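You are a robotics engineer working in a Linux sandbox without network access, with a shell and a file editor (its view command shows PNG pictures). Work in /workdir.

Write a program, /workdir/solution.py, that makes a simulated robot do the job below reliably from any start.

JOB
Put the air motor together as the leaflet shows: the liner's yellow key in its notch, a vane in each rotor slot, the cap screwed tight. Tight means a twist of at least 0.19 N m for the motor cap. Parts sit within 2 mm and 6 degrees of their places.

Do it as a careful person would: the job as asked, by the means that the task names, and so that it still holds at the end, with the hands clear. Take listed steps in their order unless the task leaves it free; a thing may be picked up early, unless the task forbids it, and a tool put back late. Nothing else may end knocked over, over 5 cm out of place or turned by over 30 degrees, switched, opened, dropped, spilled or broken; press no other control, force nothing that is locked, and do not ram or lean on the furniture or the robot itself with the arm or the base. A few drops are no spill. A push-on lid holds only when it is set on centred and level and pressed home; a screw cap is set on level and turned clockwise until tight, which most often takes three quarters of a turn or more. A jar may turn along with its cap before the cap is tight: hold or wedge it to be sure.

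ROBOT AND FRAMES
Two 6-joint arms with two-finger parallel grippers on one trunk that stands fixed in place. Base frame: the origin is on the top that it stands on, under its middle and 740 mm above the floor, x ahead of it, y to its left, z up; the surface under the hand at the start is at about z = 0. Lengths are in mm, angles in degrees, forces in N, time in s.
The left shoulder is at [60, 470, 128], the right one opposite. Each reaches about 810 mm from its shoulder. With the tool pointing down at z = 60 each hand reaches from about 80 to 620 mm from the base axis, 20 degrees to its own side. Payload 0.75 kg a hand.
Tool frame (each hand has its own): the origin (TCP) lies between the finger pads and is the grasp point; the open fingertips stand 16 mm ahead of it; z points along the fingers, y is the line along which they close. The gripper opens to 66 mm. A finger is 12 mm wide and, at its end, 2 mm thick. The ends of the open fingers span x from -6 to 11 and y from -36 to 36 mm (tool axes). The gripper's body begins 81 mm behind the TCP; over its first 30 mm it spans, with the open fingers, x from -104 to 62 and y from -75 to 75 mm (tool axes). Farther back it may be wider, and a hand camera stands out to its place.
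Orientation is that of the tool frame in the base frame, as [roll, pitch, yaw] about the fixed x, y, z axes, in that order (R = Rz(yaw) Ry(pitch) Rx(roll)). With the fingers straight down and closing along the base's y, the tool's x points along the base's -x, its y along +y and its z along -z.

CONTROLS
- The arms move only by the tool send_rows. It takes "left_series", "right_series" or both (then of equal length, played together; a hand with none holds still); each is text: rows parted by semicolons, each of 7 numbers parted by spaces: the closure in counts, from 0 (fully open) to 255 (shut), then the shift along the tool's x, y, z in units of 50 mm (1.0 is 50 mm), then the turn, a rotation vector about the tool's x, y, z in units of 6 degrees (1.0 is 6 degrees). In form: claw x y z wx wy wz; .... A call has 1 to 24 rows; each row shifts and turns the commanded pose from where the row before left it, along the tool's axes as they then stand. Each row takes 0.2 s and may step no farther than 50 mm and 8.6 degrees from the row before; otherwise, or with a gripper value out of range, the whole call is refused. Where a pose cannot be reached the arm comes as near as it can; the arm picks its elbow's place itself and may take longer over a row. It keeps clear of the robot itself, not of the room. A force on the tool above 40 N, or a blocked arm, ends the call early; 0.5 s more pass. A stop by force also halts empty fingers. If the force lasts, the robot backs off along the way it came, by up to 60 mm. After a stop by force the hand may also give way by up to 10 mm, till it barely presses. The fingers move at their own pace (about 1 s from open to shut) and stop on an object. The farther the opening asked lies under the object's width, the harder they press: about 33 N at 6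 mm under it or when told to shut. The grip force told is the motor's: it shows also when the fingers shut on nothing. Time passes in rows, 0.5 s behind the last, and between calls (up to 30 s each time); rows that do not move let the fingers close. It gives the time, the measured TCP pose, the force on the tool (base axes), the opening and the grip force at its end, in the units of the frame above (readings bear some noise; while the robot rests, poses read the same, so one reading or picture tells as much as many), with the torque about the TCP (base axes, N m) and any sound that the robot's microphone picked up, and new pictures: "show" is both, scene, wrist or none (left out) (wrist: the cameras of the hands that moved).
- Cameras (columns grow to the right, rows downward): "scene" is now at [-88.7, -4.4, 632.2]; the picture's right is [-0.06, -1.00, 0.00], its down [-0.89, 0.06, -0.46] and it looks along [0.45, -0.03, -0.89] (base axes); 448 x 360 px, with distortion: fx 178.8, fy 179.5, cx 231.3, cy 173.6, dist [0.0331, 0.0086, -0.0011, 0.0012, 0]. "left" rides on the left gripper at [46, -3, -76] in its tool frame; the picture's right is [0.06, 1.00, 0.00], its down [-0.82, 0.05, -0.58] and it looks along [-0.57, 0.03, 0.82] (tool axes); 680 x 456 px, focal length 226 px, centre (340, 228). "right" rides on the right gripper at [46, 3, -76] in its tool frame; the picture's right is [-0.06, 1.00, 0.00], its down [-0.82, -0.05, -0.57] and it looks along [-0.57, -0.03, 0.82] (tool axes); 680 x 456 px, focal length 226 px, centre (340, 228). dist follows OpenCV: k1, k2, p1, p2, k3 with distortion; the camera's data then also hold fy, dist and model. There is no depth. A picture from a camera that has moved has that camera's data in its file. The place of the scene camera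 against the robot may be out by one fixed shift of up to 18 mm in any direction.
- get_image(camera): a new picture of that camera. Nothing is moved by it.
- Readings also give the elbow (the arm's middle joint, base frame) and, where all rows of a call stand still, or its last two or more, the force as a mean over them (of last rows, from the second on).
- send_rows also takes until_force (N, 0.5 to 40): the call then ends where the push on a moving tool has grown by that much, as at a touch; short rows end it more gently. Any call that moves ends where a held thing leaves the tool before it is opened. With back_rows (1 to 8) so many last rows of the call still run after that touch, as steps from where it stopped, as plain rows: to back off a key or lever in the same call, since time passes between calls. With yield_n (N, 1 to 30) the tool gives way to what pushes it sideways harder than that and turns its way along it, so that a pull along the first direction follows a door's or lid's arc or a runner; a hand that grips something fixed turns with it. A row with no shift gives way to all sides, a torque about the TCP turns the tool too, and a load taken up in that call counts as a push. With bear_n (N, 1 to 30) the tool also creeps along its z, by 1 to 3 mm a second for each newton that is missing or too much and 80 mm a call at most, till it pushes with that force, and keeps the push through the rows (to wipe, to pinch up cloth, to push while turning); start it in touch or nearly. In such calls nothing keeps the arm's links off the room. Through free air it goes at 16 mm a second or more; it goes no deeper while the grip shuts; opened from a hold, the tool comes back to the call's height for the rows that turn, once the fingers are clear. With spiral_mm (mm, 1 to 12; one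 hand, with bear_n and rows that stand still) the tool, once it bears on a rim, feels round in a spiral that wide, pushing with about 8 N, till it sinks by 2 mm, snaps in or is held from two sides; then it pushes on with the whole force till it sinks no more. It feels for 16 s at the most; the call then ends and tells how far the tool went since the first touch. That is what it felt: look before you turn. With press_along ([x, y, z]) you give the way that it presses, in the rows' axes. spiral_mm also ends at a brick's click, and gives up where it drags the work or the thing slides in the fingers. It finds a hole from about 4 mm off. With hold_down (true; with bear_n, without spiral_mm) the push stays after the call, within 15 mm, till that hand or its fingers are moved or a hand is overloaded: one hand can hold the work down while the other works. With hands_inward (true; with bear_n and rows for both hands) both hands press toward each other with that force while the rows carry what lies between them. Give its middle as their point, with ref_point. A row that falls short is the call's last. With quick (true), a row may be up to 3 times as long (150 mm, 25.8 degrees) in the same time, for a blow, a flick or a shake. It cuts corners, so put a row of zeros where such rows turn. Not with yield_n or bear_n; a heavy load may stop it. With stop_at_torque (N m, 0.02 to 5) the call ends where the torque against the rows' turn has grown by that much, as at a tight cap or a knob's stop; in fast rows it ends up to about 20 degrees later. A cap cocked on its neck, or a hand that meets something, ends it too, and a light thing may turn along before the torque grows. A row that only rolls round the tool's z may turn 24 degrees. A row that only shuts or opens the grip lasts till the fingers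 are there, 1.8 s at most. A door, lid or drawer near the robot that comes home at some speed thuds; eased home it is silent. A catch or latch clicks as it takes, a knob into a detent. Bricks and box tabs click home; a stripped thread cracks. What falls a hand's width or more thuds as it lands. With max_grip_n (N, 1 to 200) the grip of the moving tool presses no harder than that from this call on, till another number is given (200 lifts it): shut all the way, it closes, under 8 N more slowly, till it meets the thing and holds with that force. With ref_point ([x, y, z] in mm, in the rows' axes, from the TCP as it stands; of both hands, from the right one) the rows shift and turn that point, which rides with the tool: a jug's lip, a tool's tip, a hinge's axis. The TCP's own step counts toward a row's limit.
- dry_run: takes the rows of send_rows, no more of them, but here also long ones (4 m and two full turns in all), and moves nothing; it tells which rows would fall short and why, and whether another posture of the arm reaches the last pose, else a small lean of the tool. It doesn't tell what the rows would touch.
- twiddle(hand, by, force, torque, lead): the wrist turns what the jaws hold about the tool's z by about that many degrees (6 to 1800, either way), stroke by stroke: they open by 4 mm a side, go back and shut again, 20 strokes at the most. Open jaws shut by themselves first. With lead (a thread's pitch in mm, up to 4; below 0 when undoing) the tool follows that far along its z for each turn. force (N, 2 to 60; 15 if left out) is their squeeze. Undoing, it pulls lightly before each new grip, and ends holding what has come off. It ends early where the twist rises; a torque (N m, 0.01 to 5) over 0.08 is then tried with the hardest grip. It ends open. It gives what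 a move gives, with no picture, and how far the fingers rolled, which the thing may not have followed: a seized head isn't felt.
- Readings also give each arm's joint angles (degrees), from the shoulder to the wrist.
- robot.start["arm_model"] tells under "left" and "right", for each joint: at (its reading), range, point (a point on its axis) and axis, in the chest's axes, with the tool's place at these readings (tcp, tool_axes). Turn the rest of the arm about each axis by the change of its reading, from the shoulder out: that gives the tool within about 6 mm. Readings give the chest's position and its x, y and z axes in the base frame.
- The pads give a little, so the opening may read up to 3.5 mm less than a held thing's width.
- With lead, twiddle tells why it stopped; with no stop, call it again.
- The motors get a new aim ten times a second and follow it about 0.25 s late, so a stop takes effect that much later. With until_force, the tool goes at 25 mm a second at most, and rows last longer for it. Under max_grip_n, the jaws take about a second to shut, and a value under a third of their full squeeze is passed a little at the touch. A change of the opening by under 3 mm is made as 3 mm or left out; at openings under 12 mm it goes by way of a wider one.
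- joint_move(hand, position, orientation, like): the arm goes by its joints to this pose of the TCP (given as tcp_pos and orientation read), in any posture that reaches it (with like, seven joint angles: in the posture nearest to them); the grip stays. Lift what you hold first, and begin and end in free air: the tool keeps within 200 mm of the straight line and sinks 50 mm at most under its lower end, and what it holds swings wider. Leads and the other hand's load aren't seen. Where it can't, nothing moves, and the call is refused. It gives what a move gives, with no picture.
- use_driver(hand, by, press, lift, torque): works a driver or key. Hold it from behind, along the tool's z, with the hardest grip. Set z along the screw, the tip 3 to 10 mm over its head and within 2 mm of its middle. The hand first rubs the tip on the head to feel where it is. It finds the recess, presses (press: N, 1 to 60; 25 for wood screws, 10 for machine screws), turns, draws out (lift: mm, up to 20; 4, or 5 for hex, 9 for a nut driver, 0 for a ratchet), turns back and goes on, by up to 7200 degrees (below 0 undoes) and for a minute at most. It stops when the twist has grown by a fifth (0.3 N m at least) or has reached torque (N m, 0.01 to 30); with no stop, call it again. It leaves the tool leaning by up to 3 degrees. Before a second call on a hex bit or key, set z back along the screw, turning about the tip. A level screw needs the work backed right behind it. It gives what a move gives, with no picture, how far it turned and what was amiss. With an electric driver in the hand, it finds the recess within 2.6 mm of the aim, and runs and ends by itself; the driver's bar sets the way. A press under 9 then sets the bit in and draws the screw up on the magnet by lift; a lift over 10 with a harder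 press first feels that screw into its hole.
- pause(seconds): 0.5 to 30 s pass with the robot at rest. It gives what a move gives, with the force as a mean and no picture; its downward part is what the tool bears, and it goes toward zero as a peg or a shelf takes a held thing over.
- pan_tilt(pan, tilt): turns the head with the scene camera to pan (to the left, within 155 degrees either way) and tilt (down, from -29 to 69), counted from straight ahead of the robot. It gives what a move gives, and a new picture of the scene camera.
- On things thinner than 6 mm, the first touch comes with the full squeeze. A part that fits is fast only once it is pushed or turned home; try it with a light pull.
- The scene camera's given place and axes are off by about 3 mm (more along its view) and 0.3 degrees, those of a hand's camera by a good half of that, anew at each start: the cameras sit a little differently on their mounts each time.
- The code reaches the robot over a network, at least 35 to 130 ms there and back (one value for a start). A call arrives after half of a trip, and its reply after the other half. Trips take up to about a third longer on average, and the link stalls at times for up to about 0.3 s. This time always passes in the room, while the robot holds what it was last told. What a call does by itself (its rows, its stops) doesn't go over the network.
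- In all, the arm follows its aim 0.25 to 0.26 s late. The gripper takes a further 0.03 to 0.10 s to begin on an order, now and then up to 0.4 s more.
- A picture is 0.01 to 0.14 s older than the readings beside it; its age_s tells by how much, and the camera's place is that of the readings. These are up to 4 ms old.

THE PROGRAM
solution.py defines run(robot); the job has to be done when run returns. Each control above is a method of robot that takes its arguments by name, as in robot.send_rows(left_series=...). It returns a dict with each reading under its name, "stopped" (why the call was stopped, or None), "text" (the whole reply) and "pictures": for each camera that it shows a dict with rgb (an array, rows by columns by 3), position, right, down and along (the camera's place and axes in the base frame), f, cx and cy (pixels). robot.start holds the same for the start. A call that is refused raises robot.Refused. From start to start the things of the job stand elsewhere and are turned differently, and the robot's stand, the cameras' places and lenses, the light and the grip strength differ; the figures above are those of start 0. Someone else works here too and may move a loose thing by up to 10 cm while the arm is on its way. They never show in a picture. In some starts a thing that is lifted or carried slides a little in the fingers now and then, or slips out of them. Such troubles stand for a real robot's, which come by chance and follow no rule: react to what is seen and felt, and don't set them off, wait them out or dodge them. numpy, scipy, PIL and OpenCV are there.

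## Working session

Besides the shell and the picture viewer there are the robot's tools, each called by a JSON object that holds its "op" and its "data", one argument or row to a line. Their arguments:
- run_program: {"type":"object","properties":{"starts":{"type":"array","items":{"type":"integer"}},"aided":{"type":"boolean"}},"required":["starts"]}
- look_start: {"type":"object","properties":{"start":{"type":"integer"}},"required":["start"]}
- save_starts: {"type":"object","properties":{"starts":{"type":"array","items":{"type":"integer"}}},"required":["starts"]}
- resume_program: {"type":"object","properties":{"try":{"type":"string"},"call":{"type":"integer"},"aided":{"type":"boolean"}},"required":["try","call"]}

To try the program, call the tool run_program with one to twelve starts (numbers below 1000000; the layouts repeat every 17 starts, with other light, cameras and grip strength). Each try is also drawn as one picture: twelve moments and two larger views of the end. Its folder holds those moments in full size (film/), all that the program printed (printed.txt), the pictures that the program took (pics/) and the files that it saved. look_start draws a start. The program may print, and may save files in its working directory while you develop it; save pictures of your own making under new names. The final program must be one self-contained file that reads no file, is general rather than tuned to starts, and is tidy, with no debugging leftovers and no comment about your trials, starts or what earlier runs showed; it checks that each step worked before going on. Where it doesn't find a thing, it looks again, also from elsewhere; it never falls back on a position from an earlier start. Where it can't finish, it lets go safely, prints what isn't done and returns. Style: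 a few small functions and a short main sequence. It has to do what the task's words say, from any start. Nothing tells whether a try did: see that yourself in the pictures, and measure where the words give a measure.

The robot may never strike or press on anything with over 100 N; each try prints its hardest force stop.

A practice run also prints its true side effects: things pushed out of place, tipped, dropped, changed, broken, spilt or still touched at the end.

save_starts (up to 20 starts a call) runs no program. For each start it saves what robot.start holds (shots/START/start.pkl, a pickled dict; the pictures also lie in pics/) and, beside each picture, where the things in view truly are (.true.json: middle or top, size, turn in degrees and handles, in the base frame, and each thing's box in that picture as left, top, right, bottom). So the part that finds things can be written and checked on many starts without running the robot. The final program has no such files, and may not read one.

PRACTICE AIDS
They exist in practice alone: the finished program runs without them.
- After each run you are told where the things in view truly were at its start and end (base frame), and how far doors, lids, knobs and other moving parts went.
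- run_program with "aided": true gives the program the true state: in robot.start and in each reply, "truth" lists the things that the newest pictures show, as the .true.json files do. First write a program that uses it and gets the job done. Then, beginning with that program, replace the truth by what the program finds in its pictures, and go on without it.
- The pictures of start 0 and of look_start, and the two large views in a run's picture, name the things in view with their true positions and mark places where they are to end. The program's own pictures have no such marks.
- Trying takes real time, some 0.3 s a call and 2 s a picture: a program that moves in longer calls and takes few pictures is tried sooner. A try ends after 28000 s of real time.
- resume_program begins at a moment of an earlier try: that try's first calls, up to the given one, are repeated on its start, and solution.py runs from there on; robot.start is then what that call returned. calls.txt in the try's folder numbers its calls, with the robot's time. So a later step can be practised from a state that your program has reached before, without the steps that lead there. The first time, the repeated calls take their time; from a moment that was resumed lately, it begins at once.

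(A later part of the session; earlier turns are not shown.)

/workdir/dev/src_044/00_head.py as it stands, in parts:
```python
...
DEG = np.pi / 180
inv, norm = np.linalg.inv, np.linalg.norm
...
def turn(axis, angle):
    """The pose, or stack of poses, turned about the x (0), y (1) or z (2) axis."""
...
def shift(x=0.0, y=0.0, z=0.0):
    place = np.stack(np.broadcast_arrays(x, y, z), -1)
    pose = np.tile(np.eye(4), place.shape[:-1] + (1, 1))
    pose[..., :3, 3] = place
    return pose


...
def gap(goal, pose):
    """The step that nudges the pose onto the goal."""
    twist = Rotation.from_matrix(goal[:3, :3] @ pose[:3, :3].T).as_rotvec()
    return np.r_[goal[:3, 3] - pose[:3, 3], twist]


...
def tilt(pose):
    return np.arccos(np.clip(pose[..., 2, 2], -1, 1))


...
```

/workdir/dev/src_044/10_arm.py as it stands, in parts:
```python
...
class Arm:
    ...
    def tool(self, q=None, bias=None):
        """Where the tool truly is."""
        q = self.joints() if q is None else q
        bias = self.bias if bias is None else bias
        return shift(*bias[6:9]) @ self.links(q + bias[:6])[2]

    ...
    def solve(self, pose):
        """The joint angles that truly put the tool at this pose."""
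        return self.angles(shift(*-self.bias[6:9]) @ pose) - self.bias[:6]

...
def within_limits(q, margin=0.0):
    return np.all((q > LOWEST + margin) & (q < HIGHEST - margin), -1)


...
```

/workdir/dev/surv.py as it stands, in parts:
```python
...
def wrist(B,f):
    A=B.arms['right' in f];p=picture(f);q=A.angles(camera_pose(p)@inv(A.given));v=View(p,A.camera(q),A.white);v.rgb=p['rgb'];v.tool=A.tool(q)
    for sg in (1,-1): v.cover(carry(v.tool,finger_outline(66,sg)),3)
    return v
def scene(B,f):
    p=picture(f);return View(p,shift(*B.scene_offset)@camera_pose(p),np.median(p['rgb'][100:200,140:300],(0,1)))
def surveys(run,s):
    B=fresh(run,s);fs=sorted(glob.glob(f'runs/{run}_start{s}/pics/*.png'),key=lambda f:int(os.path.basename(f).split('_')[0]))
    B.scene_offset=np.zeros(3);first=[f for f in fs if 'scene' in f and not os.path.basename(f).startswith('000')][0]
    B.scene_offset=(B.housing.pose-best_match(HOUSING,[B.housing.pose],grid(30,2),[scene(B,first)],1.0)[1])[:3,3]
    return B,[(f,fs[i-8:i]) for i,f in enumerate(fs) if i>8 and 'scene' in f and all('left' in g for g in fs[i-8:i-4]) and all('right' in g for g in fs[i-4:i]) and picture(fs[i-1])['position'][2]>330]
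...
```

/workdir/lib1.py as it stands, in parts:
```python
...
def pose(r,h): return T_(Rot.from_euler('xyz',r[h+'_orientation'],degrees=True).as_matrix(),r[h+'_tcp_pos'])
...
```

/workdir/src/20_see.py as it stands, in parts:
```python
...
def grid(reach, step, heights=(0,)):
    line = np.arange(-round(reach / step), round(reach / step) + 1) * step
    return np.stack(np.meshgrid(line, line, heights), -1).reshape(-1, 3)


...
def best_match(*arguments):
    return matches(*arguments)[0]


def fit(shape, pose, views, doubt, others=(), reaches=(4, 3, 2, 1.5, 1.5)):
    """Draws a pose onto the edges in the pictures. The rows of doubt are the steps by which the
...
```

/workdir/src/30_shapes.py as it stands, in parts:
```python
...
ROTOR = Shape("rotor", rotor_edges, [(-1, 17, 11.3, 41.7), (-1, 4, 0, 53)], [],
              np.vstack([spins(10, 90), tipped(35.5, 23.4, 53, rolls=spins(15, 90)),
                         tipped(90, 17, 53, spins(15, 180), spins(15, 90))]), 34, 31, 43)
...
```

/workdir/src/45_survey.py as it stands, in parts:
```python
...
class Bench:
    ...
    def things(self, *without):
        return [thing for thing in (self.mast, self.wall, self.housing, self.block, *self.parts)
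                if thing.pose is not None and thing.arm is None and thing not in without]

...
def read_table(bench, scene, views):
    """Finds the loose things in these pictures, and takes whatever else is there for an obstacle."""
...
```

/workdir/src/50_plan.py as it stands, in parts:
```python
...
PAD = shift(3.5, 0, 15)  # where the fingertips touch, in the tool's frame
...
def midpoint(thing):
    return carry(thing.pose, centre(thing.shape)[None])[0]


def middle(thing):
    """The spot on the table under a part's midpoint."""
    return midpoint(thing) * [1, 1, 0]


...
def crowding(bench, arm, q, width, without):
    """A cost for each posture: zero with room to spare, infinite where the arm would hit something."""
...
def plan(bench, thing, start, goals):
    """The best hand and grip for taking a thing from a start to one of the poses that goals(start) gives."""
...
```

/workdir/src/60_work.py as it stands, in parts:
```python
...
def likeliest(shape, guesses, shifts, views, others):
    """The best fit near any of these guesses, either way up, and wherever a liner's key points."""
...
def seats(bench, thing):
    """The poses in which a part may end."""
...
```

```bash
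cd /workdir; cat src/30_shapes.py src/40_calib.py; cat dev/fall.py; cat dev/why.py; cat dev/tail.py
```

```text
# ------------------------------------------------------------------ the things

BLUE, WARM, BROWN, DARK, EITHER = (TINT, -1), (TINT, 1), (RED, -1), (GREY, 1), (GREY, 0)  # inside an edge
NOT_BLUE = WARM
ECCENTRIC = 1.6  # the liner's bore lies off its middle, away from the key
QUARTERS = turn(2, np.arange(4) * 90 * DEG)
FLOOR, RIM, LINER_TOP, CAP_ON = 62.1, 75.0, 96.1, 72.0  # heights in the housing


def housing_edges(eye):
    body = np.vstack([ring(eye, 29.1, 33.5, BLUE), flanks(eye, 29, 32, 62, BLUE), ring(eye, 29.3, 61.7, BLUE, -1),
                      ring(eye, 26.05, RIM, BLUE, -1), ring(eye, 23.75, RIM, NOT_BLUE, 1),
                      ring(eye, 22.7, FLOOR, NOT_BLUE, -1), ring(eye, 5.05, 61.7, DARK)])
    at_notch = (body[:, 0] < -15) & (np.abs(body[:, 1]) < 7) & (body[:, 2] > 60)
    return np.vstack([rectangle(44.7, 74.5, 9.2, EITHER), moved(rectangle(36.9, 41.1, 32.5, EITHER), shift(-0.5)),
                      body[~at_notch]])


def slot_edges(eye):
    """The dark slot along x: its lips down the rotor's side, and its bevelled mouth at the end in view."""
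    up = np.sign(eye[2] - 26.5)
    rows = []
    for side in (1, -1):
        if eye[0] > 17 + 0.15 * abs(eye[1]):
            rows.append(line(*[(16.95, side * 1.7, 41.5), (16.95, side * 1.7, 11.5)][::-side], DARK, 14))
        height = up * (eye[2] - 26.5) - 16.5
        shows = height > 1.7 * (side * eye[1] - 2.7)
        for half, z, kind in [(1.7, 15, DARK), (2.7, 16.7, EITHER)] if shows else [(2.7, 16.7, DARK)]:
            ends = [(x, side * half, 26.5 + up * z) for x in (7, 17)]
            rows.append(line(*ends[::-int(side * up)], kind, 6))
    return np.vstack(rows)


def rotor_edges(eye):
    rims = np.vstack([ring(eye, 17, 43.2, EITHER), ring(eye, 17, 9.8, EITHER)])
    slots = [moved(slot_edges(eye @ quarter[:3, :3]), quarter) for quarter in QUARTERS]
    return np.vstack([rims[np.abs(rims[:, :2]).min(1) > 3], flanks(eye, 17, 10, 43, EITHER), *slots,
                      flanks(eye, 3.95, 43, 52, EITHER), flanks(eye, 3.95, 1, 10, EITHER),
                      ring(eye, 2.9, 53, EITHER), ring(eye, 2.9, 0, EITHER)])


def key_edges(eye):
    return cuboid(eye, (-25.8, -22.7), (-3.5, 3.5), (0.9, 13), WARM, 0.7)


def liner_edges(eye):
    up = np.sign(eye[2] - 17)
    body = np.vstack([drum(eye, (22.7, 0), (23.0, 33.4), DARK), ring(eye, 19.75, 17 + 15.3 * up, DARK, -1, ECCENTRIC),
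                      ring(eye, 19.7, 17 + 17 * up, EITHER, 1, ECCENTRIC)])
    at_key = (body[:, 0] < -20) & (np.abs(body[:, 1]) < 5) & (body[:, 2] < 13)
    return np.vstack([body[~at_key], key_edges(eye)])


def plate_edges(eye):
    return np.vstack([drum(eye, (22.45, 0), (22.7, 9.6), WARM),
                      ring(eye, 11.1, 10.1, BLUE), ring(eye, 11.1, -0.1, BLUE)])


def cap_edges(eye):
    return np.vstack([drum(eye, (29.4, 0.7), (29.2, 43), BLUE), ring(eye, 7.95, 43.4, EITHER)])


def vane_edges(eye):
    return cuboid(eye, (-4.85, 4.85), (-1.4, 1.4), (0, 33), BROWN, 0.7)


def block_edges(eye):
    return rectangle(25, 105, 15, (GREY, -1), 30)


def finger_edges(width):
    rows = []
    for side in (1, -1):
        far, near = np.array([-1.6, side * width / 2, 15.5]), np.array([8.3, side * width / 2, 15.5])
        for a, b in ((far + [-16.3, side * 4.5, -45], far), (far, near),
                     (near + [0, side * 1.9, 0], near + [4.8, side * 12.6, -24])):
            rows.append(line(*(a, b)[::-side], DARK))
    return np.vstack(rows)


def finger_outline(width, side):
    corners = [(8.6, 0, 16), (-1.3, 0, 16), (-24, 5, -50), (-20, 4, -75), (10, 300, -75), (18, 300, -35), (14, 12, -12)]
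    return (np.array(corners) + [0, width / 2, 0]) * [1, side, 1]


def spins(step, span=360):
    return turn(2, np.arange(0, span, step) * DEG)


def tipped(angle, height, length, yaws=spins(15), rolls=np.eye(4)):
    """The ways in which a part may rest, tipped by this angle and with its middle at this height."""
    return (shift(z=height) @ yaws[:, None] @ turn(1, angle * DEG) @ rolls @ shift(z=-length / 2)).reshape(-1, 4, 4)


def resting(width, length, yaws):
    """Upright, upside down and on its side."""
    return np.vstack([yaws, tipped(180, length / 2, length, yaws), tipped(90, width / 2, length)])


def centre(shape):
    return np.array([0, 0, max(solid[3] for solid in shape.tubes + shape.boxes) / 2])


def turned_over(shape):
    return shift(*2 * centre(shape)) @ turn(0, np.pi)


MAST = Shape("mast", None, [(-1, 51, 0, 100), (-1, 35, 0, 700)], [])
WALL = Shape("wall", None, [], [(150, 1000, -50, 1000)])
BEHIND = shift(600)  # the middle of the wall's box, from the housing: the wall looks just like the table
HOUSING = Shape("housing", housing_edges, [(-1, 29, 0, FLOOR), (23.7, 26, FLOOR, RIM)],
                [(45, 75, 0, 9), (37, 41, 0, 32)])
BLOCK = Shape("vane block", block_edges, [], [(25, 105, 0, 15)], spins(4, 180))
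ROTOR = Shape("rotor", rotor_edges, [(-1, 17, 11.3, 41.7), (-1, 4, 0, 53)], [],
              np.vstack([spins(10, 90), tipped(35.5, 23.4, 53, rolls=spins(15, 90)),
                         tipped(90, 17, 53, spins(15, 180), spins(15, 90))]), 34, 31, 43)
LINER = Shape("liner", liner_edges, [(20.5, 22.8, 0, 34)], [], resting(45.6, 34, spins(10)), 45.6, 21, 34)
KEY = Shape("key", key_edges, LINER.tubes, [])
VANE = Shape("vane", vane_edges, [], [(5, 1.5, 0, 33)], None, 3, 24, 33)
PLATE = Shape("end plate", plate_edges, [(5, 22.7, 0, 10)], [],
              np.vstack([spins(360), tipped(90, 22.7, 10, spins(15, 180))]), 45.4, 3, 10)
CAP = Shape("cap", cap_edges, [(7.8, 29.3, 0, 43)], [], resting(58.6, 43, spins(360)), 58.6, 28, 43)
LEANS = np.vstack([spins(30) @ turn(1, angle * DEG) @ inv(spins(30)) for angle in (7, 14, 21, 28)])
EITHER_WAY_UP = "rotor", "end plate"


# ------------------------------------------------------------------ calibration

BIAS_DOUBT = np.r_[np.array([0.6, 0.5, 0.4, 3, 3, 3]) * DEG, [0.5] * 3, [0.2 * DEG] * 3]
SIGHTS = (0, 20, 130), (50, 25, 90), (-50, 25, 90), (80, 10, 70), (0, 0, 70), (-80, 10, 70)  # turn, lean, distance


def hover(arm, pose):
    """The pose raised above all things on the table, and drawn in as far as the arm needs."""
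    inward = np.append(arm.shoulder[:2] - pose[:2, 3], 0)
    moves = np.outer(np.arange(0, 200, 10), inward / norm(inward)) + [0, 0, max(195 - pose[2, 3], 0)]
    poses = shift(*moves.T) @ pose
    return poses[np.argmax(within_limits(arm.solve(poses)))]


def rise(arm):
    here = arm.tool(arm.aim)
    if here[2, 3] < 190:
        arm.slide((hover(arm, here) - here)[:3, 3], 20)


def park(arm):
    """Up, and out of the way."""
    rest = arm.solve(shift(300, 420 * arm.sign, 270) @ downward(0))
    if norm(rest - arm.aim) > 10 * DEG:
        rise(arm)
        arm.swing(rest)


def scene_view(robot, offset=(0, 0, 0)):
    picture = robot.get_image(camera="scene")["pictures"]["scene"]
    return View(picture, shift(*offset) @ camera_pose(picture), np.median(picture["rgb"][100:200, 140:300], (0, 1)))


def adjust(arms, housing):
    """Sets the arms' biases, and gives the housing's pose, that best explain all sightings of it."""
    def errors(values):
        pose, parts = nudged(housing, [*values[:2], 0, 0, 0, values[2]]), [values[:3] / [30, 30, 0.1]]
        for arm, bias in zip(arms, values[3:].reshape(2, -1)):
            parts += [weight @ gap(arm.camera(q, bias) @ seen, pose) for q, seen, weight in arm.sightings]
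            parts.append(bias / BIAS_DOUBT)
        return np.concatenate(parts)

    values = least_squares(errors, np.r_[0, 0, 0, arms[0].bias, arms[1].bias], x_scale="jac").x
    arms[0].bias, arms[1].bias = values[3:].reshape(2, -1)
    return nudged(housing, [*values[:2], 0, 0, 0, values[2]])


def bearing(arm, point):
    return np.arctan2(point[1] - arm.shoulder[1], point[0] - arm.shoulder[0])


def viewpoints(arm, point, yaw, lean, distance):
    """Joint angles for looking at a point from one side, with the hand ever more stretched out."""
    stretch = turn(2, bearing(arm, point)) @ turn(1, -np.arange(0, 45, 5) * DEG)
    q = arm.solve(shift(*point) @ stretch @ downward(yaw * DEG, lean * DEG) @ shift(z=-distance))
    return q[within_limits(q)]


def sight_housing(arm, housing, *side):
    """Looks at the housing from one side and notes where the camera saw it."""
    q = viewpoints(arm, [*housing[:2, 3], 60], *side)
    if not len(q):
        return
    arm.swing(q[0])
    view = arm.look()
    yaws, reach = ((0,), 24) if arm.sightings else ((-12, -6, 0, 6, 12), 48)
    guesses = housing @ turn(2, np.array(yaws) * DEG)
    pose = best_match(HOUSING, guesses, grid(reach, 3, (-20, -10, 0, 10, 20)), [view], 2.5)[1]
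    seen = fit(HOUSING, pose, [view], doubt(10, 10, 4, 6), reaches=(8, 8, 6, 4, 3, 2, 1.5, 1.5))
    if seen.share > 0.6:
        spread = inv(seen.firmness) + doubt(0.1, 0.1, 0.05, 0.05) ** 2
        arm.sightings.append((arm.joints(), inv(view.pose) @ seen.pose, np.linalg.cholesky(inv(spread)).T))


def calibrate(bench):
    """Finds the housing, and learns from it how far each arm's readings and the scene camera are off."""
    arms = bench.arms
    for arm in arms:
        park(arm)
        arm.sightings = []
    guesses = [shift(x, y) @ turn(2, yaw * DEG) for x in (150, 250, 350, 450) for y in (-200, -100, 0, 100, 200)
               for yaw in (-20, 0, 20)]
    housing = first = best_match(HOUSING, guesses, grid(50, 4), [scene_view(bench.robot)], 1.0)[1]
    for arm in arms:
        for sight in SIGHTS:
            sight_housing(arm, housing, *sight)
            housing = adjust(arms, housing)
        park(arm)
        if len(arm.sightings) < 3:
            raise Trouble("the housing was not found")
    bench.housing.pose, bench.wall.pose, bench.scene_offset = housing, housing @ BEHIND, (housing - first)[:3, 3]




# ---- sabotage: each part is let fall once while it is being raised
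_take, DROPPED = take, set()
RNG = np.random.default_rng()
def take(bench, thing, goals):
    _take(bench, thing, goals)
    if thing.shape is not VANE and id(thing) not in DROPPED:
        DROPPED.add(id(thing)); arm = thing.arm
        here = arm.tool(arm.aim); k = RNG.uniform(0.4, 1)
        arm.slide((hover(arm, here) - here)[:3, 3] * k, 20)
        arm.claw = round(255 * np.clip(1 - (thing.width + RNG.uniform(2, 6)) / OPEN, 0, 1))
        try: arm.slide([*RNG.normal(0, 12, 2), 30], 8)
        except Trouble: pass
        arm.grip(0)
        trace('SABDROP', thing.shape.name, round(k, 2), shown(arm, 'drop', [(thing.shape, thing.pose)], look=True))
        raise Trouble('SAB dropped')
"""why.py RUN START N: the bench as it was at the inspection of call N, and why grips fail"""
from surv import *
SH={s.name:s for s in (MAST,HOUSING,BLOCK,ROTOR,LINER,VANE,PLATE,CAP)}
def state(run,s,n):
    B,S=surveys(run,s);log=pickle.load(open(f'runs/{run}_start{s}/log.pkl','rb'))[1]
    e=[e for e in log if e[5]<=n and e[1]=='inspect'][-1];name,pose=e[3][0]
    vanes=list(B.vanes)
    for k,p in e[4]:
        t=vanes.pop(0) if k=='vane' else {t.shape.name:t for t in (B.mast,B.wall,B.housing,B.block,*B.parts)}[k];t.pose=p
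    th=[t for t in B.parts if t.shape.name==name][0];th.pose=pose
    B.fitted=[t for t in B.parts[:B.parts.index(th)]]
    calls=[l.split() for l in open(f'runs/{run}_start{s}/trace.txt')];k=sum(1 for c in calls if len(c)>1 and c[1]=='vanes' and int(c[0])<=n)
    f,ws=S[max(k-1,0)];low,high=covered_cells([scene(B,f),*[wrist(B,w) for w in ws]])
    unknown=depth(depth(low&~footprints(B.things(),20))<14)<14;B.heights=np.minimum(45+1.5*depth(unknown),280)*unknown
    return B,th
if __name__=='__main__':
    B,th=state(sys.argv[1],sys.argv[2],int(sys.argv[3]));print(th.shape.name,'\n',th.pose,'\nmid',midpoint(th))
    for A in B.arms:
        o,c,_=side_grips(th.shape,th.pose);P=th.pose@o;q,r=A.solve(P),A.solve(shift(z=60)@P)
        a=(P[:,2,2]<-0.5)&(np.abs(P[:,2,1])<0.15);b=a&within_limits(q,4*DEG)&within_limits(r);print(A.side,'attitude',a.sum(),'reach',b.sum(),end=' ')
        if b.any():
            e,w,t=A.links(q[b]+A.bias[:6]);f,bd=(carry(t,p) for p in hand_points(opening(th.shape.width)))
            limb=np.concatenate([np.linspace(u[:,:3,3],v[:,:3,3],5,axis=1) for u,v in((e,w),(w,t@shift(z=-130)))],1)
            print('free fingers',(~collides(B,f,1.5,[th])).sum(),'body',(~collides(B,bd,8,[th])).sum(),'limb',(~collides(B,limb,45,[th])).sum(),'all',np.isfinite(crowding(B,A,q[b],opening(th.shape.width),[th])).sum(),end=' ')
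            print('fingers hit',{t.shape.name:int(inside(t.shape,carry(inv(t.pose),f),1.5).any(-1).sum()) for t in B.things(th,*B.vanes) if inside(t.shape,carry(inv(t.pose),f),1.5).any()},'clutter',(f[...,2]<B.heights[cells(f)]-1.5).any(-1).sum(),end='')
        print()
    m=np.uint8(np.dstack([B.heights*.9]*3));m[...,2]|=np.uint8(footprints(B.things(),0)*200);m[...,1]|=np.uint8(footprints([th],0)*200);cv2.imwrite('view/a.png',pic(m))
    t0=time.time();mv=roomy_spots(B,th)@shift(*-middle(th));p=plan(B,th,th.pose,lambda q:mv@q);print('stopover',p.effort,p.arm and p.arm.side,p.width,time.time()-t0)


# ---- development only
import pickle, time, traceback
np.set_printoptions(precision=2, suppress=True, linewidth=220)
U = np.array([1, 1, 1, 57.3, 57.3, 57.3]); LOG = []; STATE = {}
def heading(pose):
    return np.arctan2(pose[..., 1, 0], pose[..., 0, 0])
def trace(*a):
    with open('trace.txt', 'a') as f: print(STATE.get('n', 0), *a, file=f)
def keep(bench): STATE['bench'] = bench
def shown(arm, tag, items, look=False):
    if True:
        r = arm.reading | arm.robot.get_image(camera=arm.side) if look else arm.reading; t = r.get('truth', []); B = STATE['bench']
        LOG.append([arm.side, tag, {k: v for k, v in r.items() if k != 'pictures'} | {'pictures': {arm.side: dict(r['pictures'][arm.side], rgb=cv2.imencode('.png', r['pictures'][arm.side]['rgb'])[1])}},
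                    [(s.name, p) for s, p in items], [(t.shape.name, t.pose) for t in B.things()], STATE.get('n', 0)])
    key = {'rotor': 'slotted', 'vane': 'vane', 'end plate': 'plate'}.get(items[0][0].name, items[0][0].name) if items else 'zzz'
    c = items[0][1][:3, 3] if items else None
    t = [x for x in t if key in x['name']]
    if items and key == 'vane': t = sorted([x for x in t if 'block' not in x['name']], key=lambda x: norm(np.array(x['centre'][:2]) - c[:2]))[:1] + [x for x in t if 'block' in x['name']]
    return ' '.join(f"T{[int(v) for v in x['centre']]} y{x['yaw']:.0f} t{x['tilt']}" for x in t)
class Counted:
    def __init__(s, r): s.r = r; s.start = r.start; s.Refused = r.Refused
    def __getattr__(s, k):
        def call(**a):
            STATE['n'] = STATE.get('n', 0) + 1
            t = time.time()
            try: return getattr(s.r, k)(**a)
            finally: STATE['t'] = STATE.get('t', 0) + time.time() - t
        return call
_run = run
def run(robot):
    t = time.time()
    try: _run(Counted(robot))
    except Exception: trace(traceback.format_exc()); raise
    finally:
        B = STATE['bench']; trace('end', round(time.time() - t), 'robot', round(STATE['t']))
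        pickle.dump((robot.start, LOG, B.housing.pose, [(A.bias, A.mount) for A in B.arms]), open('log.pkl', 'wb'))
```

```bash
cd /workdir; ls runs | tail -20; cat runs/044_start243/printed.txt; grep -n TROUBLE runs/045_start243/trace.txt; cat dev/surv.py; cat dev/util.py; cat src/20_see.py
```

```text
043_start234
043_start235
043_start236
043_start237
043_start238
043_start239
043_start242
044_start243
044_start244
044_start245
044_start246
044_start247
044_start248
044_start249
044_start250
044_start251
044_start252
044_start253
044_start254
045_start243
Trouble: the rotor is not where it was.
Trouble: the rotor can't be put down as it is held.
Trouble: the rotor can't be put down as it is held.
Trouble: the rotor can't be put down as it is held.
Trouble: the left arm was stopped (left hand): the held thing left the tool; the commanded pose is now the measured one.
The air motor is together and its cap is tight.
379:457 TROUBLE the left arm was stopped (left hand): the held thing left the tool; the commanded pose is now the measured one
403:493 TROUBLE no hand can get at the end plate
431:536 TROUBLE no hand can get at the end plate
459:579 TROUBLE no hand can get at the end plate
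486:621 TROUBLE the end plate is not where it was
512:661 TROUBLE the end plate is not where it was
540:704 TROUBLE no hand can get at the end plate
569:750 TROUBLE the end plate is not where it was
594:792 TROUBLE the end plate is not where it was
622:834 TROUBLE no hand can get at the end plate
640:862 TROUBLE the end plate was not found
664:899 TROUBLE the end plate is not where it was
"""surv.py RUN START [k]: a survey again, offline, with its maps"""
from util import *
import os
load('src/00_head.py','src/10_arm.py','src/20_see.py','src/30_shapes.py','src/40_calib.py','src/45_survey.py','src/50_plan.py','src/60_work.py')
VERB=False
def trace(*a):
    if VERB: print(*a)
def heading(pose):
    return np.arctan2(pose[..., 1, 0], pose[..., 0, 0])
def keep(b): pass
def fresh(run,s):
    start,log,H,cal=pickle.load(open(f'runs/{run}_start{s}/log.pkl','rb'))
    B=Bench(Fake(start));B.housing.pose=H;B.wall.pose=H@BEHIND
    for A,c in zip(B.arms,cal):
        A.given=inv(A.read_pose())@camera_pose(start['pictures'][A.side]);A.bias,A.mount=c;A.aim=A.solve(shift(300,420*A.sign,270)@downward(0))
    return B
def picture(f):
    j=json.load(open(f[:-3]+'json'));j['rgb']=cv2.imread(f)[...,::-1].copy();return j
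def wrist(B,f):
    A=B.arms['right' in f];p=picture(f);q=A.angles(camera_pose(p)@inv(A.given));v=View(p,A.camera(q),A.white);v.rgb=p['rgb'];v.tool=A.tool(q)
    for sg in (1,-1): v.cover(carry(v.tool,finger_outline(66,sg)),3)
    return v
def scene(B,f):
    p=picture(f);return View(p,shift(*B.scene_offset)@camera_pose(p),np.median(p['rgb'][100:200,140:300],(0,1)))
def surveys(run,s):
    B=fresh(run,s);fs=sorted(glob.glob(f'runs/{run}_start{s}/pics/*.png'),key=lambda f:int(os.path.basename(f).split('_')[0]))
    B.scene_offset=np.zeros(3);first=[f for f in fs if 'scene' in f and not os.path.basename(f).startswith('000')][0]
    B.scene_offset=(B.housing.pose-best_match(HOUSING,[B.housing.pose],grid(30,2),[scene(B,first)],1.0)[1])[:3,3]
    return B,[(f,fs[i-8:i]) for i,f in enumerate(fs) if i>8 and 'scene' in f and all('left' in g for g in fs[i-8:i-4]) and all('right' in g for g in fs[i-4:i]) and picture(fs[i-1])['position'][2]>330]
def pic(m): return cv2.flip(cv2.resize(m,None,fx=2.4,fy=2.4,interpolation=0),-1)
if __name__=='__main__':
    VERB=True
    B,S=surveys(*sys.argv[1:3]);f,ws=S[int(sys.argv[3]) if len(sys.argv)>3 else 0];sc,vs=scene(B,f),[wrist(B,w) for w in ws];read_table(B,sc,vs)
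    low,high=covered_cells([sc,*vs]);m=np.zeros(low.shape+(3,),np.uint8);m[...,0]=low*255;m[...,1]=high*160;m[...,2]=footprints(B.things(),12)*200;m[~IN_REACH]//=2
    cv2.imwrite('view/a.png',np.hstack([pic(m),pic(np.uint8(np.dstack([B.heights*.9]*3)))]))
import sys,pickle,json,glob,time
sys.path.insert(0,'/workdir')
from tile import tile
def load(*files):
    g=sys._getframe(1).f_globals
    for f in files: exec(compile(open('/workdir/'+f).read(),f,'exec'),g)
    g['np'].set_printoptions(precision=2,suppress=True,linewidth=220)
class Fake:
    def __init__(s,start): s.start=start
def draw(view,items,box=None,scale=3,rgb=None,label='',G=None):
    import numpy as np,cv2
    g=G or sys._getframe(1).f_globals
    pts=[]
    for shape,pose,others in items:
        rows=g['visible_edges'](shape,pose,view,others);P=g['carry'](pose,rows[:,:3]);sp,n=view.normals(P,rows[:,3:6]@pose[:3,:3].T)
        ok=view.free[view.pixels(sp)]>0
        if ok.any():
            o,st=view.seek(sp[ok],n[ok],rows[ok,6:],1.5);pts.append(np.c_[sp[ok],(st>.025)&(np.abs(o)<.9)])
    pts=np.vstack(pts) if pts else np.zeros((0,3))
    if rgb is None: rgb=view.rgb
    if box is None or len(box)==2:
        w,h=box or (200,150);c=(pts[:,:2].min(0)+pts[:,:2].max(0))/2 if len(pts) else np.array([340,150])
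        box=(int(np.clip(c[0]-w/2,0,rgb.shape[1]-w)),int(np.clip(c[1]-h/2,0,rgb.shape[0]-h)),w,h)
    x,y,w,h=box
    im=cv2.resize((255*(rgb[y:y+h,x:x+w,::-1]/255.)**.8).astype(np.uint8),None,fx=scale,fy=scale,interpolation=cv2.INTER_CUBIC)
    for u,v,k in pts: cv2.circle(im,tuple(np.int32(((np.array([u-x,v-y])+.5)*scale-.5)*8)),8,(0,255,0) if k else (0,0,255),-1,16,3)
    cv2.putText(im,label,(4,14),0,.5,(0,255,255),1);return im
# ------------------------------------------------------------------ seeing

GREY, TINT, RED = 0, 1, 2  # a picture's channels: brightness (the table's is 1), blue - red, red - green
FAR_FIT = 6, 5, 4, 3, 2, 1.5, 1.5  # how far off, in pixels, edges are sought in each round of a fit
Fit = namedtuple("Fit", "pose share proof firmness")
# A shape gives its edges as seen from an eye, is made of tubes (bore, radius, bottom, top) and boxes (half length,
# half width, bottom, top), and has poses in which it rests. The fingers span its width at the height of its hold.
Shape = namedtuple("Shape", "name edges tubes boxes rests width hold top", defaults=[None] * 4)


class View:
    """A picture, white-balanced and free of distortion, with the pose of its camera."""

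    def __init__(self, picture, pose, white):
        self.pose, self.eye = pose, pose[:3, 3]
        self.focus = np.array([picture["f"], picture.get("fy", picture["f"])])
        self.centre = np.array([picture["cx"], picture["cy"]]) - 0.5
        rgb = picture["rgb"].astype(np.float32) / np.float32(white)
        if "dist" in picture:
            lens = np.vstack([np.column_stack([np.diag(self.focus), self.centre]), [0, 0, 1]])
            rgb = cv2.undistort(rgb, lens, np.array(picture["dist"], float))
        red, green, blue = np.moveaxis(rgb, -1, 0)
        self.image = cv2.GaussianBlur(np.dstack([rgb.mean(2), blue - red, red - green]), (0, 0), 0.6)
        self.free = np.pad(np.ones(np.subtract(rgb.shape[:2], 8), np.uint8), 4)

    def project(self, points):
        seen = (points - self.eye) @ self.pose[:3, :3]
        return seen[..., :2] / np.maximum(seen[..., 2:], 1) * self.focus + self.centre

    def cover(self, outline, margin):
        """Leaves out the part of the picture inside this outline in space."""
        corners = np.int32(np.clip(self.project(outline), -5000, 5000))
        cv2.fillPoly(self.free, [corners], 0)
        cv2.polylines(self.free, [corners], True, 0, 2 * margin + 1)

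    def pixels(self, spots):
        """Rows and columns of the pixels at these spots, kept inside the picture."""
        whole = np.clip(np.rint(spots), 0, np.array(self.free.shape[::-1]) - 1).astype(int)
        return whole[..., 1], whole[..., 0]

    def normals(self, points, tangents):
        """Where edge points show, and the direction across the edge there."""
        spots = self.project(points)
        along = self.project(points + 0.1 * tangents) - spots
        along /= norm(along, axis=-1, keepdims=True) + 1e-9
        return spots, np.stack([-along[..., 1], along[..., 0]], -1)

    def seek(self, spots, normals, kinds, reach):
        """How far along each normal the picture's edge lies, and how strong it is."""
        steps = np.arange(-reach - 1, reach + 1.01, 0.5)
        line = spots[:, None] + steps[:, None] * normals[:, None]
        beside = normals[:, None, ::-1] * [1, -1]
        profile = sum(cv2.remap(self.image, np.float32(line + k * beside), None, cv2.INTER_CUBIC) for k in (-1, 0, 1))
        each = np.arange(len(spots))
        profile = profile[each, :, kinds[:, 0].astype(int)] / 3
        slope, steps = profile[:, 2:] - profile[:, :-2], steps[2:-2]
        slope = np.where(kinds[:, 1:] == 0, np.abs(slope), slope * kinds[:, 1:])
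        before, at, after = slope[:, :-2], slope[:, 1:-1], slope[:, 2:]
        peaks = np.maximum(at, 0) * (at >= before) * (at >= after)
        best = each, np.argmax(peaks * np.exp(-0.5 * (steps / reach) ** 2), 1)
        fine = 0.25 * (before - after)[best] / np.minimum((before - 2 * at + after)[best], -1e-6)
        return steps[best[1]] + np.clip(fine, -0.5, 0.5), peaks[best]

    @lru_cache(maxsize=8)
    def slopes(self, blur):
        """The direction of the picture's slope where it has an edge, fading to zero where it has none."""
        image = cv2.GaussianBlur(self.image, (0, 0), blur)
        slope = np.stack([cv2.Sobel(image, -1, 1, 0), cv2.Sobel(image, -1, 0, 1)], -1) * blur / 8
        return slope / np.sqrt((slope ** 2).sum(-1, keepdims=True) + 0.03 ** 2) * self.free[..., None, None]


def edge(points, tangents, kind):
    """Rows of point, tangent and kind. The kind is a channel and the sign of its step on crossing
    the edge to the right of the tangent, as seen by the camera; 0 stands for either sign."""
    return np.column_stack([points, np.broadcast_to(tangents, points.shape), np.tile(kind, (len(points), 1))])


def moved(rows, pose):
    return np.column_stack([carry(pose, rows[:, :3]), rows[:, 3:6] @ pose[:3, :3].T, rows[:, 6:]])


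def line(a, b, kind, count=12):
    a, b = np.array(a, float), np.array(b, float)
    return edge(np.linspace(a, b, count + 2)[1:-1], (b - a) / norm(b - a), kind)


def outline(corners, kind, count=12):
    return np.vstack([line(a, b, kind, count) for a, b in zip(corners, np.roll(corners, -1, 0))])


def rectangle(x, y, z, kind, count=16):
    return outline([(x, y, z), (-x, y, z), (-x, -y, z), (x, -y, z)], kind, count)


def ring(eye, radius, z, kind, half=0, x=0.0):
    """A circle, or its half near to (1) or far from (-1) the eye. Its kind counts outward."""
    angle = np.linspace(0, 2 * np.pi, int(16 + 2 * radius), endpoint=False)
    out = np.column_stack([np.cos(angle), np.sin(angle), 0 * angle])
    points = out * radius + [x, 0, z]
    rows = edge(points, np.cross([0, 0, np.sign(eye[2] - z)], out), kind)
    return rows[half * ((eye - points) * out).sum(1) >= 0]


def flanks(eye, radius, bottom, top, kind):
    """The two sides of a cylinder's silhouette. Their kind counts outward."""
    spread = np.arccos(min(1, radius / np.hypot(*eye[:2])))
    (x, y), (u, v) = [radius * np.array([np.cos(a), np.sin(a)]) for a in np.arctan2(eye[1], eye[0]) + [spread, -spread]]
    count = int(spread * (top - bottom) / 3)
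    return np.vstack([line((x, y, bottom), (x, y, top), kind, count), line((u, v, top), (u, v, bottom), kind, count)])


def drum(eye, bottom, top, kind):
    """The silhouette of a cylinder, from the radius and height of its two rims. Its kind counts outward."""
    return np.vstack([ring(eye, *top, kind, np.sign(top[1] - eye[2])),
                      ring(eye, *bottom, kind, np.sign(eye[2] - bottom[1])),
                      flanks(eye, (bottom[0] + top[0]) / 2, bottom[1], top[1], kind)])


def cuboid(eye, xs, ys, zs, kind, pace=1.5):
    """The silhouette of a box. Its kind counts outward."""
    corners = np.stack(np.meshgrid(xs, ys, zs), -1).reshape(-1, 3)
    rays = corners - eye
    outermost = (np.cross(rays[:, None], rays) @ rays.T).max(2) + np.eye(8) < 1e-4
    return np.vstack([line(a, b, kind, int(norm(b - a) / pace)) for a, b in corners[np.argwhere(outermost)]])


def inside(shape, points, margin):
    """Which points, given in the shape's frame, lie in it or within the margin of it."""
    x, y, z = np.moveaxis(points, -1, 0)
    hit = np.zeros(x.shape, bool)
    for bore, radius, bottom, top in shape.tubes:
        distance = np.hypot(x, y)
        hit |= (distance > bore - margin) & (distance < radius + margin) & (z > bottom - margin) & (z < top + margin)
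    for length, width, bottom, top in shape.boxes:
        hit |= (np.abs(x) < length + margin) & (np.abs(y) < width + margin) & (z > bottom - margin) & (z < top + margin)
    return hit


def visible_edges(shape, pose, view, others, every=1):
    """The shape's edges, in its frame, that neither it nor the other things hide."""
    rows = shape.edges(carry(inv(pose), view.eye[None])[0])[::every]
    points = carry(pose, rows[:, :3])
    rays = view.eye - points
    rays = points[:, None] + (rays / norm(rays, axis=1, keepdims=True))[:, None] * np.arange(1.5, 110, 1.5)[:, None]
    hidden = inside(shape, carry(inv(pose), rays), -0.3)
    for other, place in others:
        if norm((place - pose)[:2, 3]) < 60 + 2 * max(max(solid[:2]) for solid in other.tubes + other.boxes):
            hidden[:, 1:] |= inside(other, carry(inv(place), rays[:, 1:]), 0.3)
    return rows[~hidden.any(1)]


def search(shape, guesses, shifts, view, blur, others=()):
    """How well the shape's edges show at each guess (rows) under each shift (columns), up to 1."""
    slopes, scores = view.slopes(blur), []
    for guess in guesses:
        rows = visible_edges(shape, guess, view, others, 2)
        points = carry(guess, rows[:, :3])
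        normals = view.normals(points, rows[:, 3:6] @ guess[:3, :3].T)[1]
        at = view.pixels(view.project(points + shifts[:, None]))
        slope = slopes[(*at, rows[:, 6].astype(int))]
        across = (slope * normals).sum(-1)
        match = np.where(rows[:, 7] == 0, 2 * across ** 2 - (slope ** 2).sum(-1), across * rows[:, 7])
        scores.append(match.sum(1) / (0.7 * view.free[at].sum(1) + 0.3 * len(rows) + 1))
    return np.array(scores)


def doubt(across, height=0.0, tip=0.0, yaw=0.0):
    """Steps by which a pose may be off, in mm and degrees."""
    return np.diag([across, across, height, tip * DEG, tip * DEG, yaw * DEG])


def grid(reach, step, heights=(0,)):
    line = np.arange(-round(reach / step), round(reach / step) + 1) * step
    return np.stack(np.meshgrid(line, line, heights), -1).reshape(-1, 3)


def matches(shape, guesses, shifts, views, blur, others=()):
    """The score and pose of each guess at its best shift, the best first."""
    scores = np.mean([search(shape, guesses, shifts, view, blur, others) for view in views], 0)
    return [(scores[k].max(), shift(*shifts[scores[k].argmax()]) @ guesses[k]) for k in np.argsort(-scores.max(1))]


def best_match(*arguments):
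    return matches(*arguments)[0]


def fit(shape, pose, views, doubt, others=(), reaches=(4, 3, 2, 1.5, 1.5)):
    """Draws a pose onto the edges in the pictures. The rows of doubt are the steps by which the
    given pose may be off. Gives the pose, the share of its edge points found, how many more were
    found than missed, and how firmly they fix the pose."""
    expected, prior = pose, inv(doubt.T @ doubt + np.diag([1e-3] * 3 + [1e-7] * 3))
    for reach in reaches:
        firmness, pull, found = np.zeros((6, 6)), prior @ gap(expected, pose), []
        for view in views:
            rows = visible_edges(shape, pose, view, others)
            rows = rows[view.free[view.pixels(view.project(carry(pose, rows[:, :3])))] > 0]
            if not len(rows):
                continue
            spots, normals = view.normals(carry(pose, rows[:, :3]), rows[:, 3:6] @ pose[:3, :3].T)
            offset, strength = view.seek(spots, normals, rows[:, 6:], reach)
            moved = [view.project(carry(nudged(pose, step), rows[:, :3])) - spots for step in np.eye(6) * 1e-4]
            slope = (np.array(moved) * normals).sum(-1) / 1e-4
            weight = strength ** 2 / (strength ** 2 + 0.04 ** 2) / (1 + (3 * offset / reach) ** 2)
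            firmness += (slope * weight) @ slope.T
            pull += slope @ (weight * offset)
            found.extend((strength > 0.025) & (np.abs(offset) < 0.9))
        pose = nudged(pose, np.linalg.solve(firmness + prior, pull))
    return Fit(pose, sum(found) / max(len(found) + 3, 40), 2 * sum(found) - len(found), firmness)
```

```bash
cd /workdir; ls runs/044_start243; ls runs/044_start243/pics | grep png | head -80 | tr '\n' ' '; sed -n 1,10p runs/044_start243/calls.txt | cut -c1-250; wc -l runs/044_start243/calls.txt
```

```text
calls.txt
film
film.png
pics
printed.txt
solution.py
000_left.png 000_right.png 000_scene.png 003_scene.png 005_left.png 008_left.png 010_left.png 013_left.png 015_left.png 018_left.png 023_right.png 025_right.png 028_right.png 030_right.png 033_right.png 035_right.png 040_left.png 043_left.png 045_left.png 047_left.png 051_right.png 054_right.png 056_right.png 058_right.png 061_scene.png 066_left.png 071_left.png 076_left.png 082_left.png 094_left.png 096_left.png 098_left.png 101_left.png 104_right.png 106_right.png 109_right.png 111_right.png 113_scene.png 118_left.png 122_left.png 127_left.png 133_left.png 141_left.png 160_left.png 201_scene.png 205_left.png 209_left.png 214_left.png 220_left.png 228_left.png 247_left.png 254_left.png 256_left.png 258_left.png 260_left.png 263_right.png 265_right.png 267_right.png 269_right.png 272_scene.png 277_left.png 281_left.png 285_left.png 291_left.png 298_left.png 318_left.png 322_left.png 331_left.png 346_left.png 349_scene.png 353_right.png 357_right.png 361_right.png 367_right.png 374_right.png 386_right.png 390_right.png 399_right.png 418_right.png 422_scene.png 1 1.4 s joint_move
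2 2.6 s joint_move
3 2.7 s get_image
4 5.6 s joint_move
5 6.5 s send_rows
6 9.0 s joint_move
7 9.8 s send_rows
8 12.7 s joint_move
9 13.6 s send_rows
10 16.7 s joint_move
837 runs/044_start243/calls.txt
```

```bash
cd /workdir; python3 - <<'P'
import cv2,numpy as np
ims=[]
for n in ['082_left','118_left','122_left','127_left','133_left','141_left','160_left','201_scene','205_left','220_left','228_left','247_left']:
    im=cv2.imread(f'runs/044_start243/pics/{n}.png');im=cv2.resize(im,(510,342));cv2.putText(im,n,(5,18),0,.6,(0,255,255),1);ims.append(im)
cv2.imwrite('view/a.png',np.vstack([np.hstack(ims[i:i+3]) for i in range(0,12,3)]))
P
```

```text
(no output)
```

View /workdir/view/a.png

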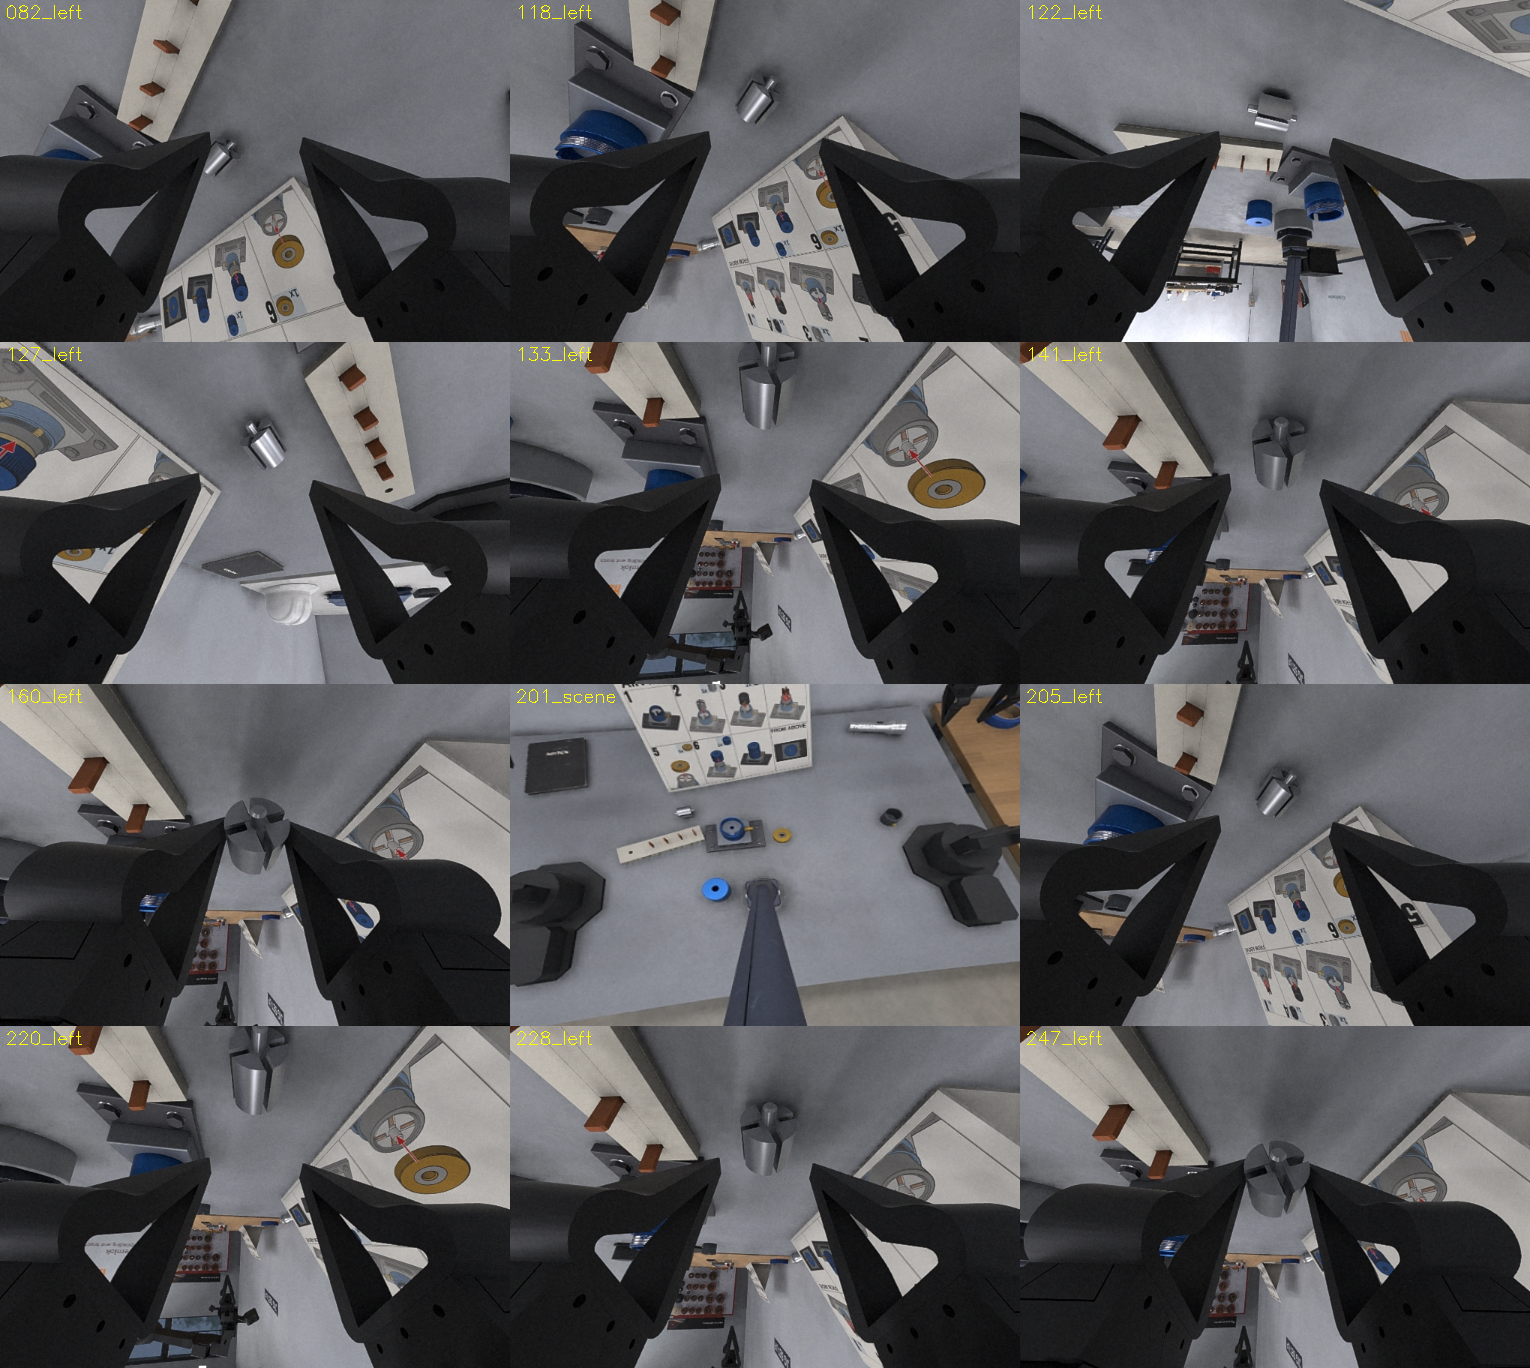

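```bash
cd /workdir; cat > dev/w243.py <<'P'
from surv import *
B,_=surveys('045','243')
d='runs/044_start243/pics/'
vs=[wrist(B,d+n+'.png') for n in '094_left 096_left 098_left 101_left 104_right 106_right 109_right 111_right'.split()]
read_table(B,scene(B,d+'113_scene.png'),vs)
th=B.rotor;others=B.things(th)
views=[wrist(B,d+n+'.png') for n in '118_left 122_left 127_left'.split()]
seen=likeliest(ROTOR,[th.pose,*shift(*middle(th))@ROTOR.rests],grid(24,2),views,others);th.pose=seen.pose
print('share',seen.share,'tilt',tilt(th.pose)/DEG,midpoint(th))
p=plan(B,th,th.pose,lambda _:seats(B,th));print('plan',p.effort,p.arm.side,p.width,'lean',np.arccos(-(p.pose@p.grip)[2,2])/DEG)
A=p.arm
def why(tools):
    q,r=A.solve(tools),A.solve(shift(z=60)@tools)
    for k in range(len(tools)):
        ok=np.isfinite(q[k]).all()
        c=crowding(B,A,q[k:k+1],44,[th])[0] if ok else None
        print(k,'q',q[k]/DEG,'lim',within_limits(q[k],4*DEG),within_limits(r[k]),'lean',round(np.arccos(-tools[k,2,2])/DEG),'level',round(tools[k,2,1],2),'crowd',c)
why(seats(B,th)@p.grip)
for n in ('160_left','247_left'):
    v=wrist(B,d+n+'.png');tool=v.tool
    spread=np.diag([1.5,0.5,1.5,0.6*DEG,3*DEG,2*DEG])@np.kron(np.eye(2),tool[:3,:3].T)
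    slips=tool@PAD@turn(1,np.arange(-24,25,4)*DEG)@inv(PAD)@inv(p.grip)
    g=best_match(ROTOR,slips,grid(8,1)[:,[0,2,1]]@tool[:3,:3].T,[v],1.5,others)[1]
    s=fit(ROTOR,g,[v],spread,others);held=inv(tool)@s.pose
    print(n,s.share,gap(held,inv(p.grip))*[1,1,1,57.3,57.3,57.3],'lean',np.arccos(-tool[2,2])/DEG);why(seats(B,th)@inv(held))
P
cd dev && cd .. && python3 dev/w243.py
```

```text
share 0.6370860927152318 tilt 90.3862829210647 [289.89 173.35  15.77]
plan 7.98954679131546 left 34 lean 30.38628292106474
0 q [-82.39   4.22 136.51 114.78  33.54  37.25] lim False True lean 60 level 0.0 crowd inf
1 q [-88.74  42.91  69.32  40.62 109.29  47.76] lim True True lean 60 level 0.0 crowd inf
2 q [-64.13    nan    nan    nan    nan    nan] lim False False lean 60 level 0.0 crowd None
3 q [-45.35  24.23 103.79 -67.88  77.24 -55.24] lim True True lean 60 level 0.0 crowd 0.0
4 q [-86.01   6.13 133.69 101.54  39.36  43.32] lim True True lean 60 level 0.0 crowd inf
5 q [-87.19  46.51  62.42  38.16 115.19  46.34] lim True True lean 60 level 0.0 crowd inf
6 q [-62.13    nan    nan    nan    nan    nan] lim False False lean 60 level 0.0 crowd None
7 q [-45.26  21.02 109.42 -72.29  71.41 -55.27] lim True True lean 60 level 0.0 crowd 1.0
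8 q [-88.92   8.43 130.19  91.14  45.41  47.04] lim True True lean 60 level 0.0 crowd inf
9 q [-85.52  50.23  55.23  35.81 121.16  44.69] lim False False lean 60 level 0.0 crowd inf
10 q [-60.16  65.67  24.84 -38.93 143.4  -41.94] lim False False lean 60 level 0.0 crowd 0.0
11 q [-45.57  17.9  114.79 -77.3   65.54 -55.01] lim True True lean 60 level 0.0 crowd 4.0
160_left 0.757847533632287 [-0.18  0.35  0.36  1.64 -0.33 -1.2 ] lean 30.38003908466395
0 q [-81.36   3.78 137.37 119.62  32.48  34.64] lim False True lean 60 level -0.0 crowd inf
1 q [-89.24  42.09  71.02  41.51 107.97  48.37] lim True True lean 60 level -0.0 crowd inf
2 q [-64.68    nan    nan    nan    nan    nan] lim False False lean 60 level -0.0 crowd None
3 q [-45.31  25.24 102.17 -66.99  79.06 -54.75] lim True True lean 60 level -0.0 crowd 0.0
4 q [-85.19   5.57 134.74 105.34  38.12  41.62] lim True True lean 60 level -0.0 crowd inf
5 q [-87.71  45.69  64.13  39.02 113.88  47.04] lim True True lean 60 level -0.0 crowd inf
6 q [-62.66    nan    nan    nan    nan    nan] lim False False lean 60 level -0.0 crowd None
7 q [-45.11  22.   107.89 -71.27  73.24 -54.81] lim True True lean 60 level -0.0 crowd 1.0
8 q [-88.32   7.78 131.4   94.21  44.1   45.92] lim True True lean 60 level -0.0 crowd inf
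9 q [-86.06  49.41  56.96  36.66 119.85  45.51] lim False False lean 60 level -0.0 crowd inf
10 q [-60.67  69.39  17.52 -40.57 147.38 -43.53] lim False False lean 60 level -0.0 crowd 0.0
11 q [-45.29  18.84 113.37 -76.12  67.4  -54.58] lim True True lean 60 level -0.0 crowd 1.0
247_left 0.7162162162162162 [-0.53  0.45 -0.2   1.91 -0.31 -1.61] lean 30.053747935440388
0 q [-81.11   3.78 137.33 120.33  32.14  34.57] lim False True lean 60 level -0.01 crowd inf
1 q [-89.24  41.84  71.47  41.63 107.6   48.66] lim True True lean 60 level -0.01 crowd inf
2 q [-64.78    nan    nan    nan    nan    nan] lim False False lean 60 level -0.01 crowd None
3 q [-45.42  25.36 101.93 -66.83  79.25 -54.54] lim True True lean 60 level -0.01 crowd 0.0
4 q [-84.95   5.54 134.75 105.89  37.76  41.71] lim True True lean 60 level -0.01 crowd inf
5 q [-87.73  45.42  64.64  39.12 113.5   47.33] lim True True lean 60 level -0.01 crowd inf
6 q [-62.77    nan    nan    nan    nan    nan] lim False False lean 60 level -0.01 crowd None
7 q [-45.21  22.13 107.64 -71.09  73.42 -54.62] lim True True lean 60 level -0.01 crowd 1.0
8 q [-88.09   7.72 131.45  94.65  43.73  46.11] lim True True lean 60 level -0.01 crowd inf
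9 q [-86.09  49.1   57.54  36.74 119.45  45.78] lim False False lean 60 level -0.01 crowd inf
10 q [-60.79  68.91  18.46 -39.91 147.1  -42.49] lim False False lean 60 level -0.01 crowd 0.0
11 q [-45.38  18.97 113.1  -75.92  67.58 -54.42] lim True True lean 60 level -0.01 crowd 1.0
```

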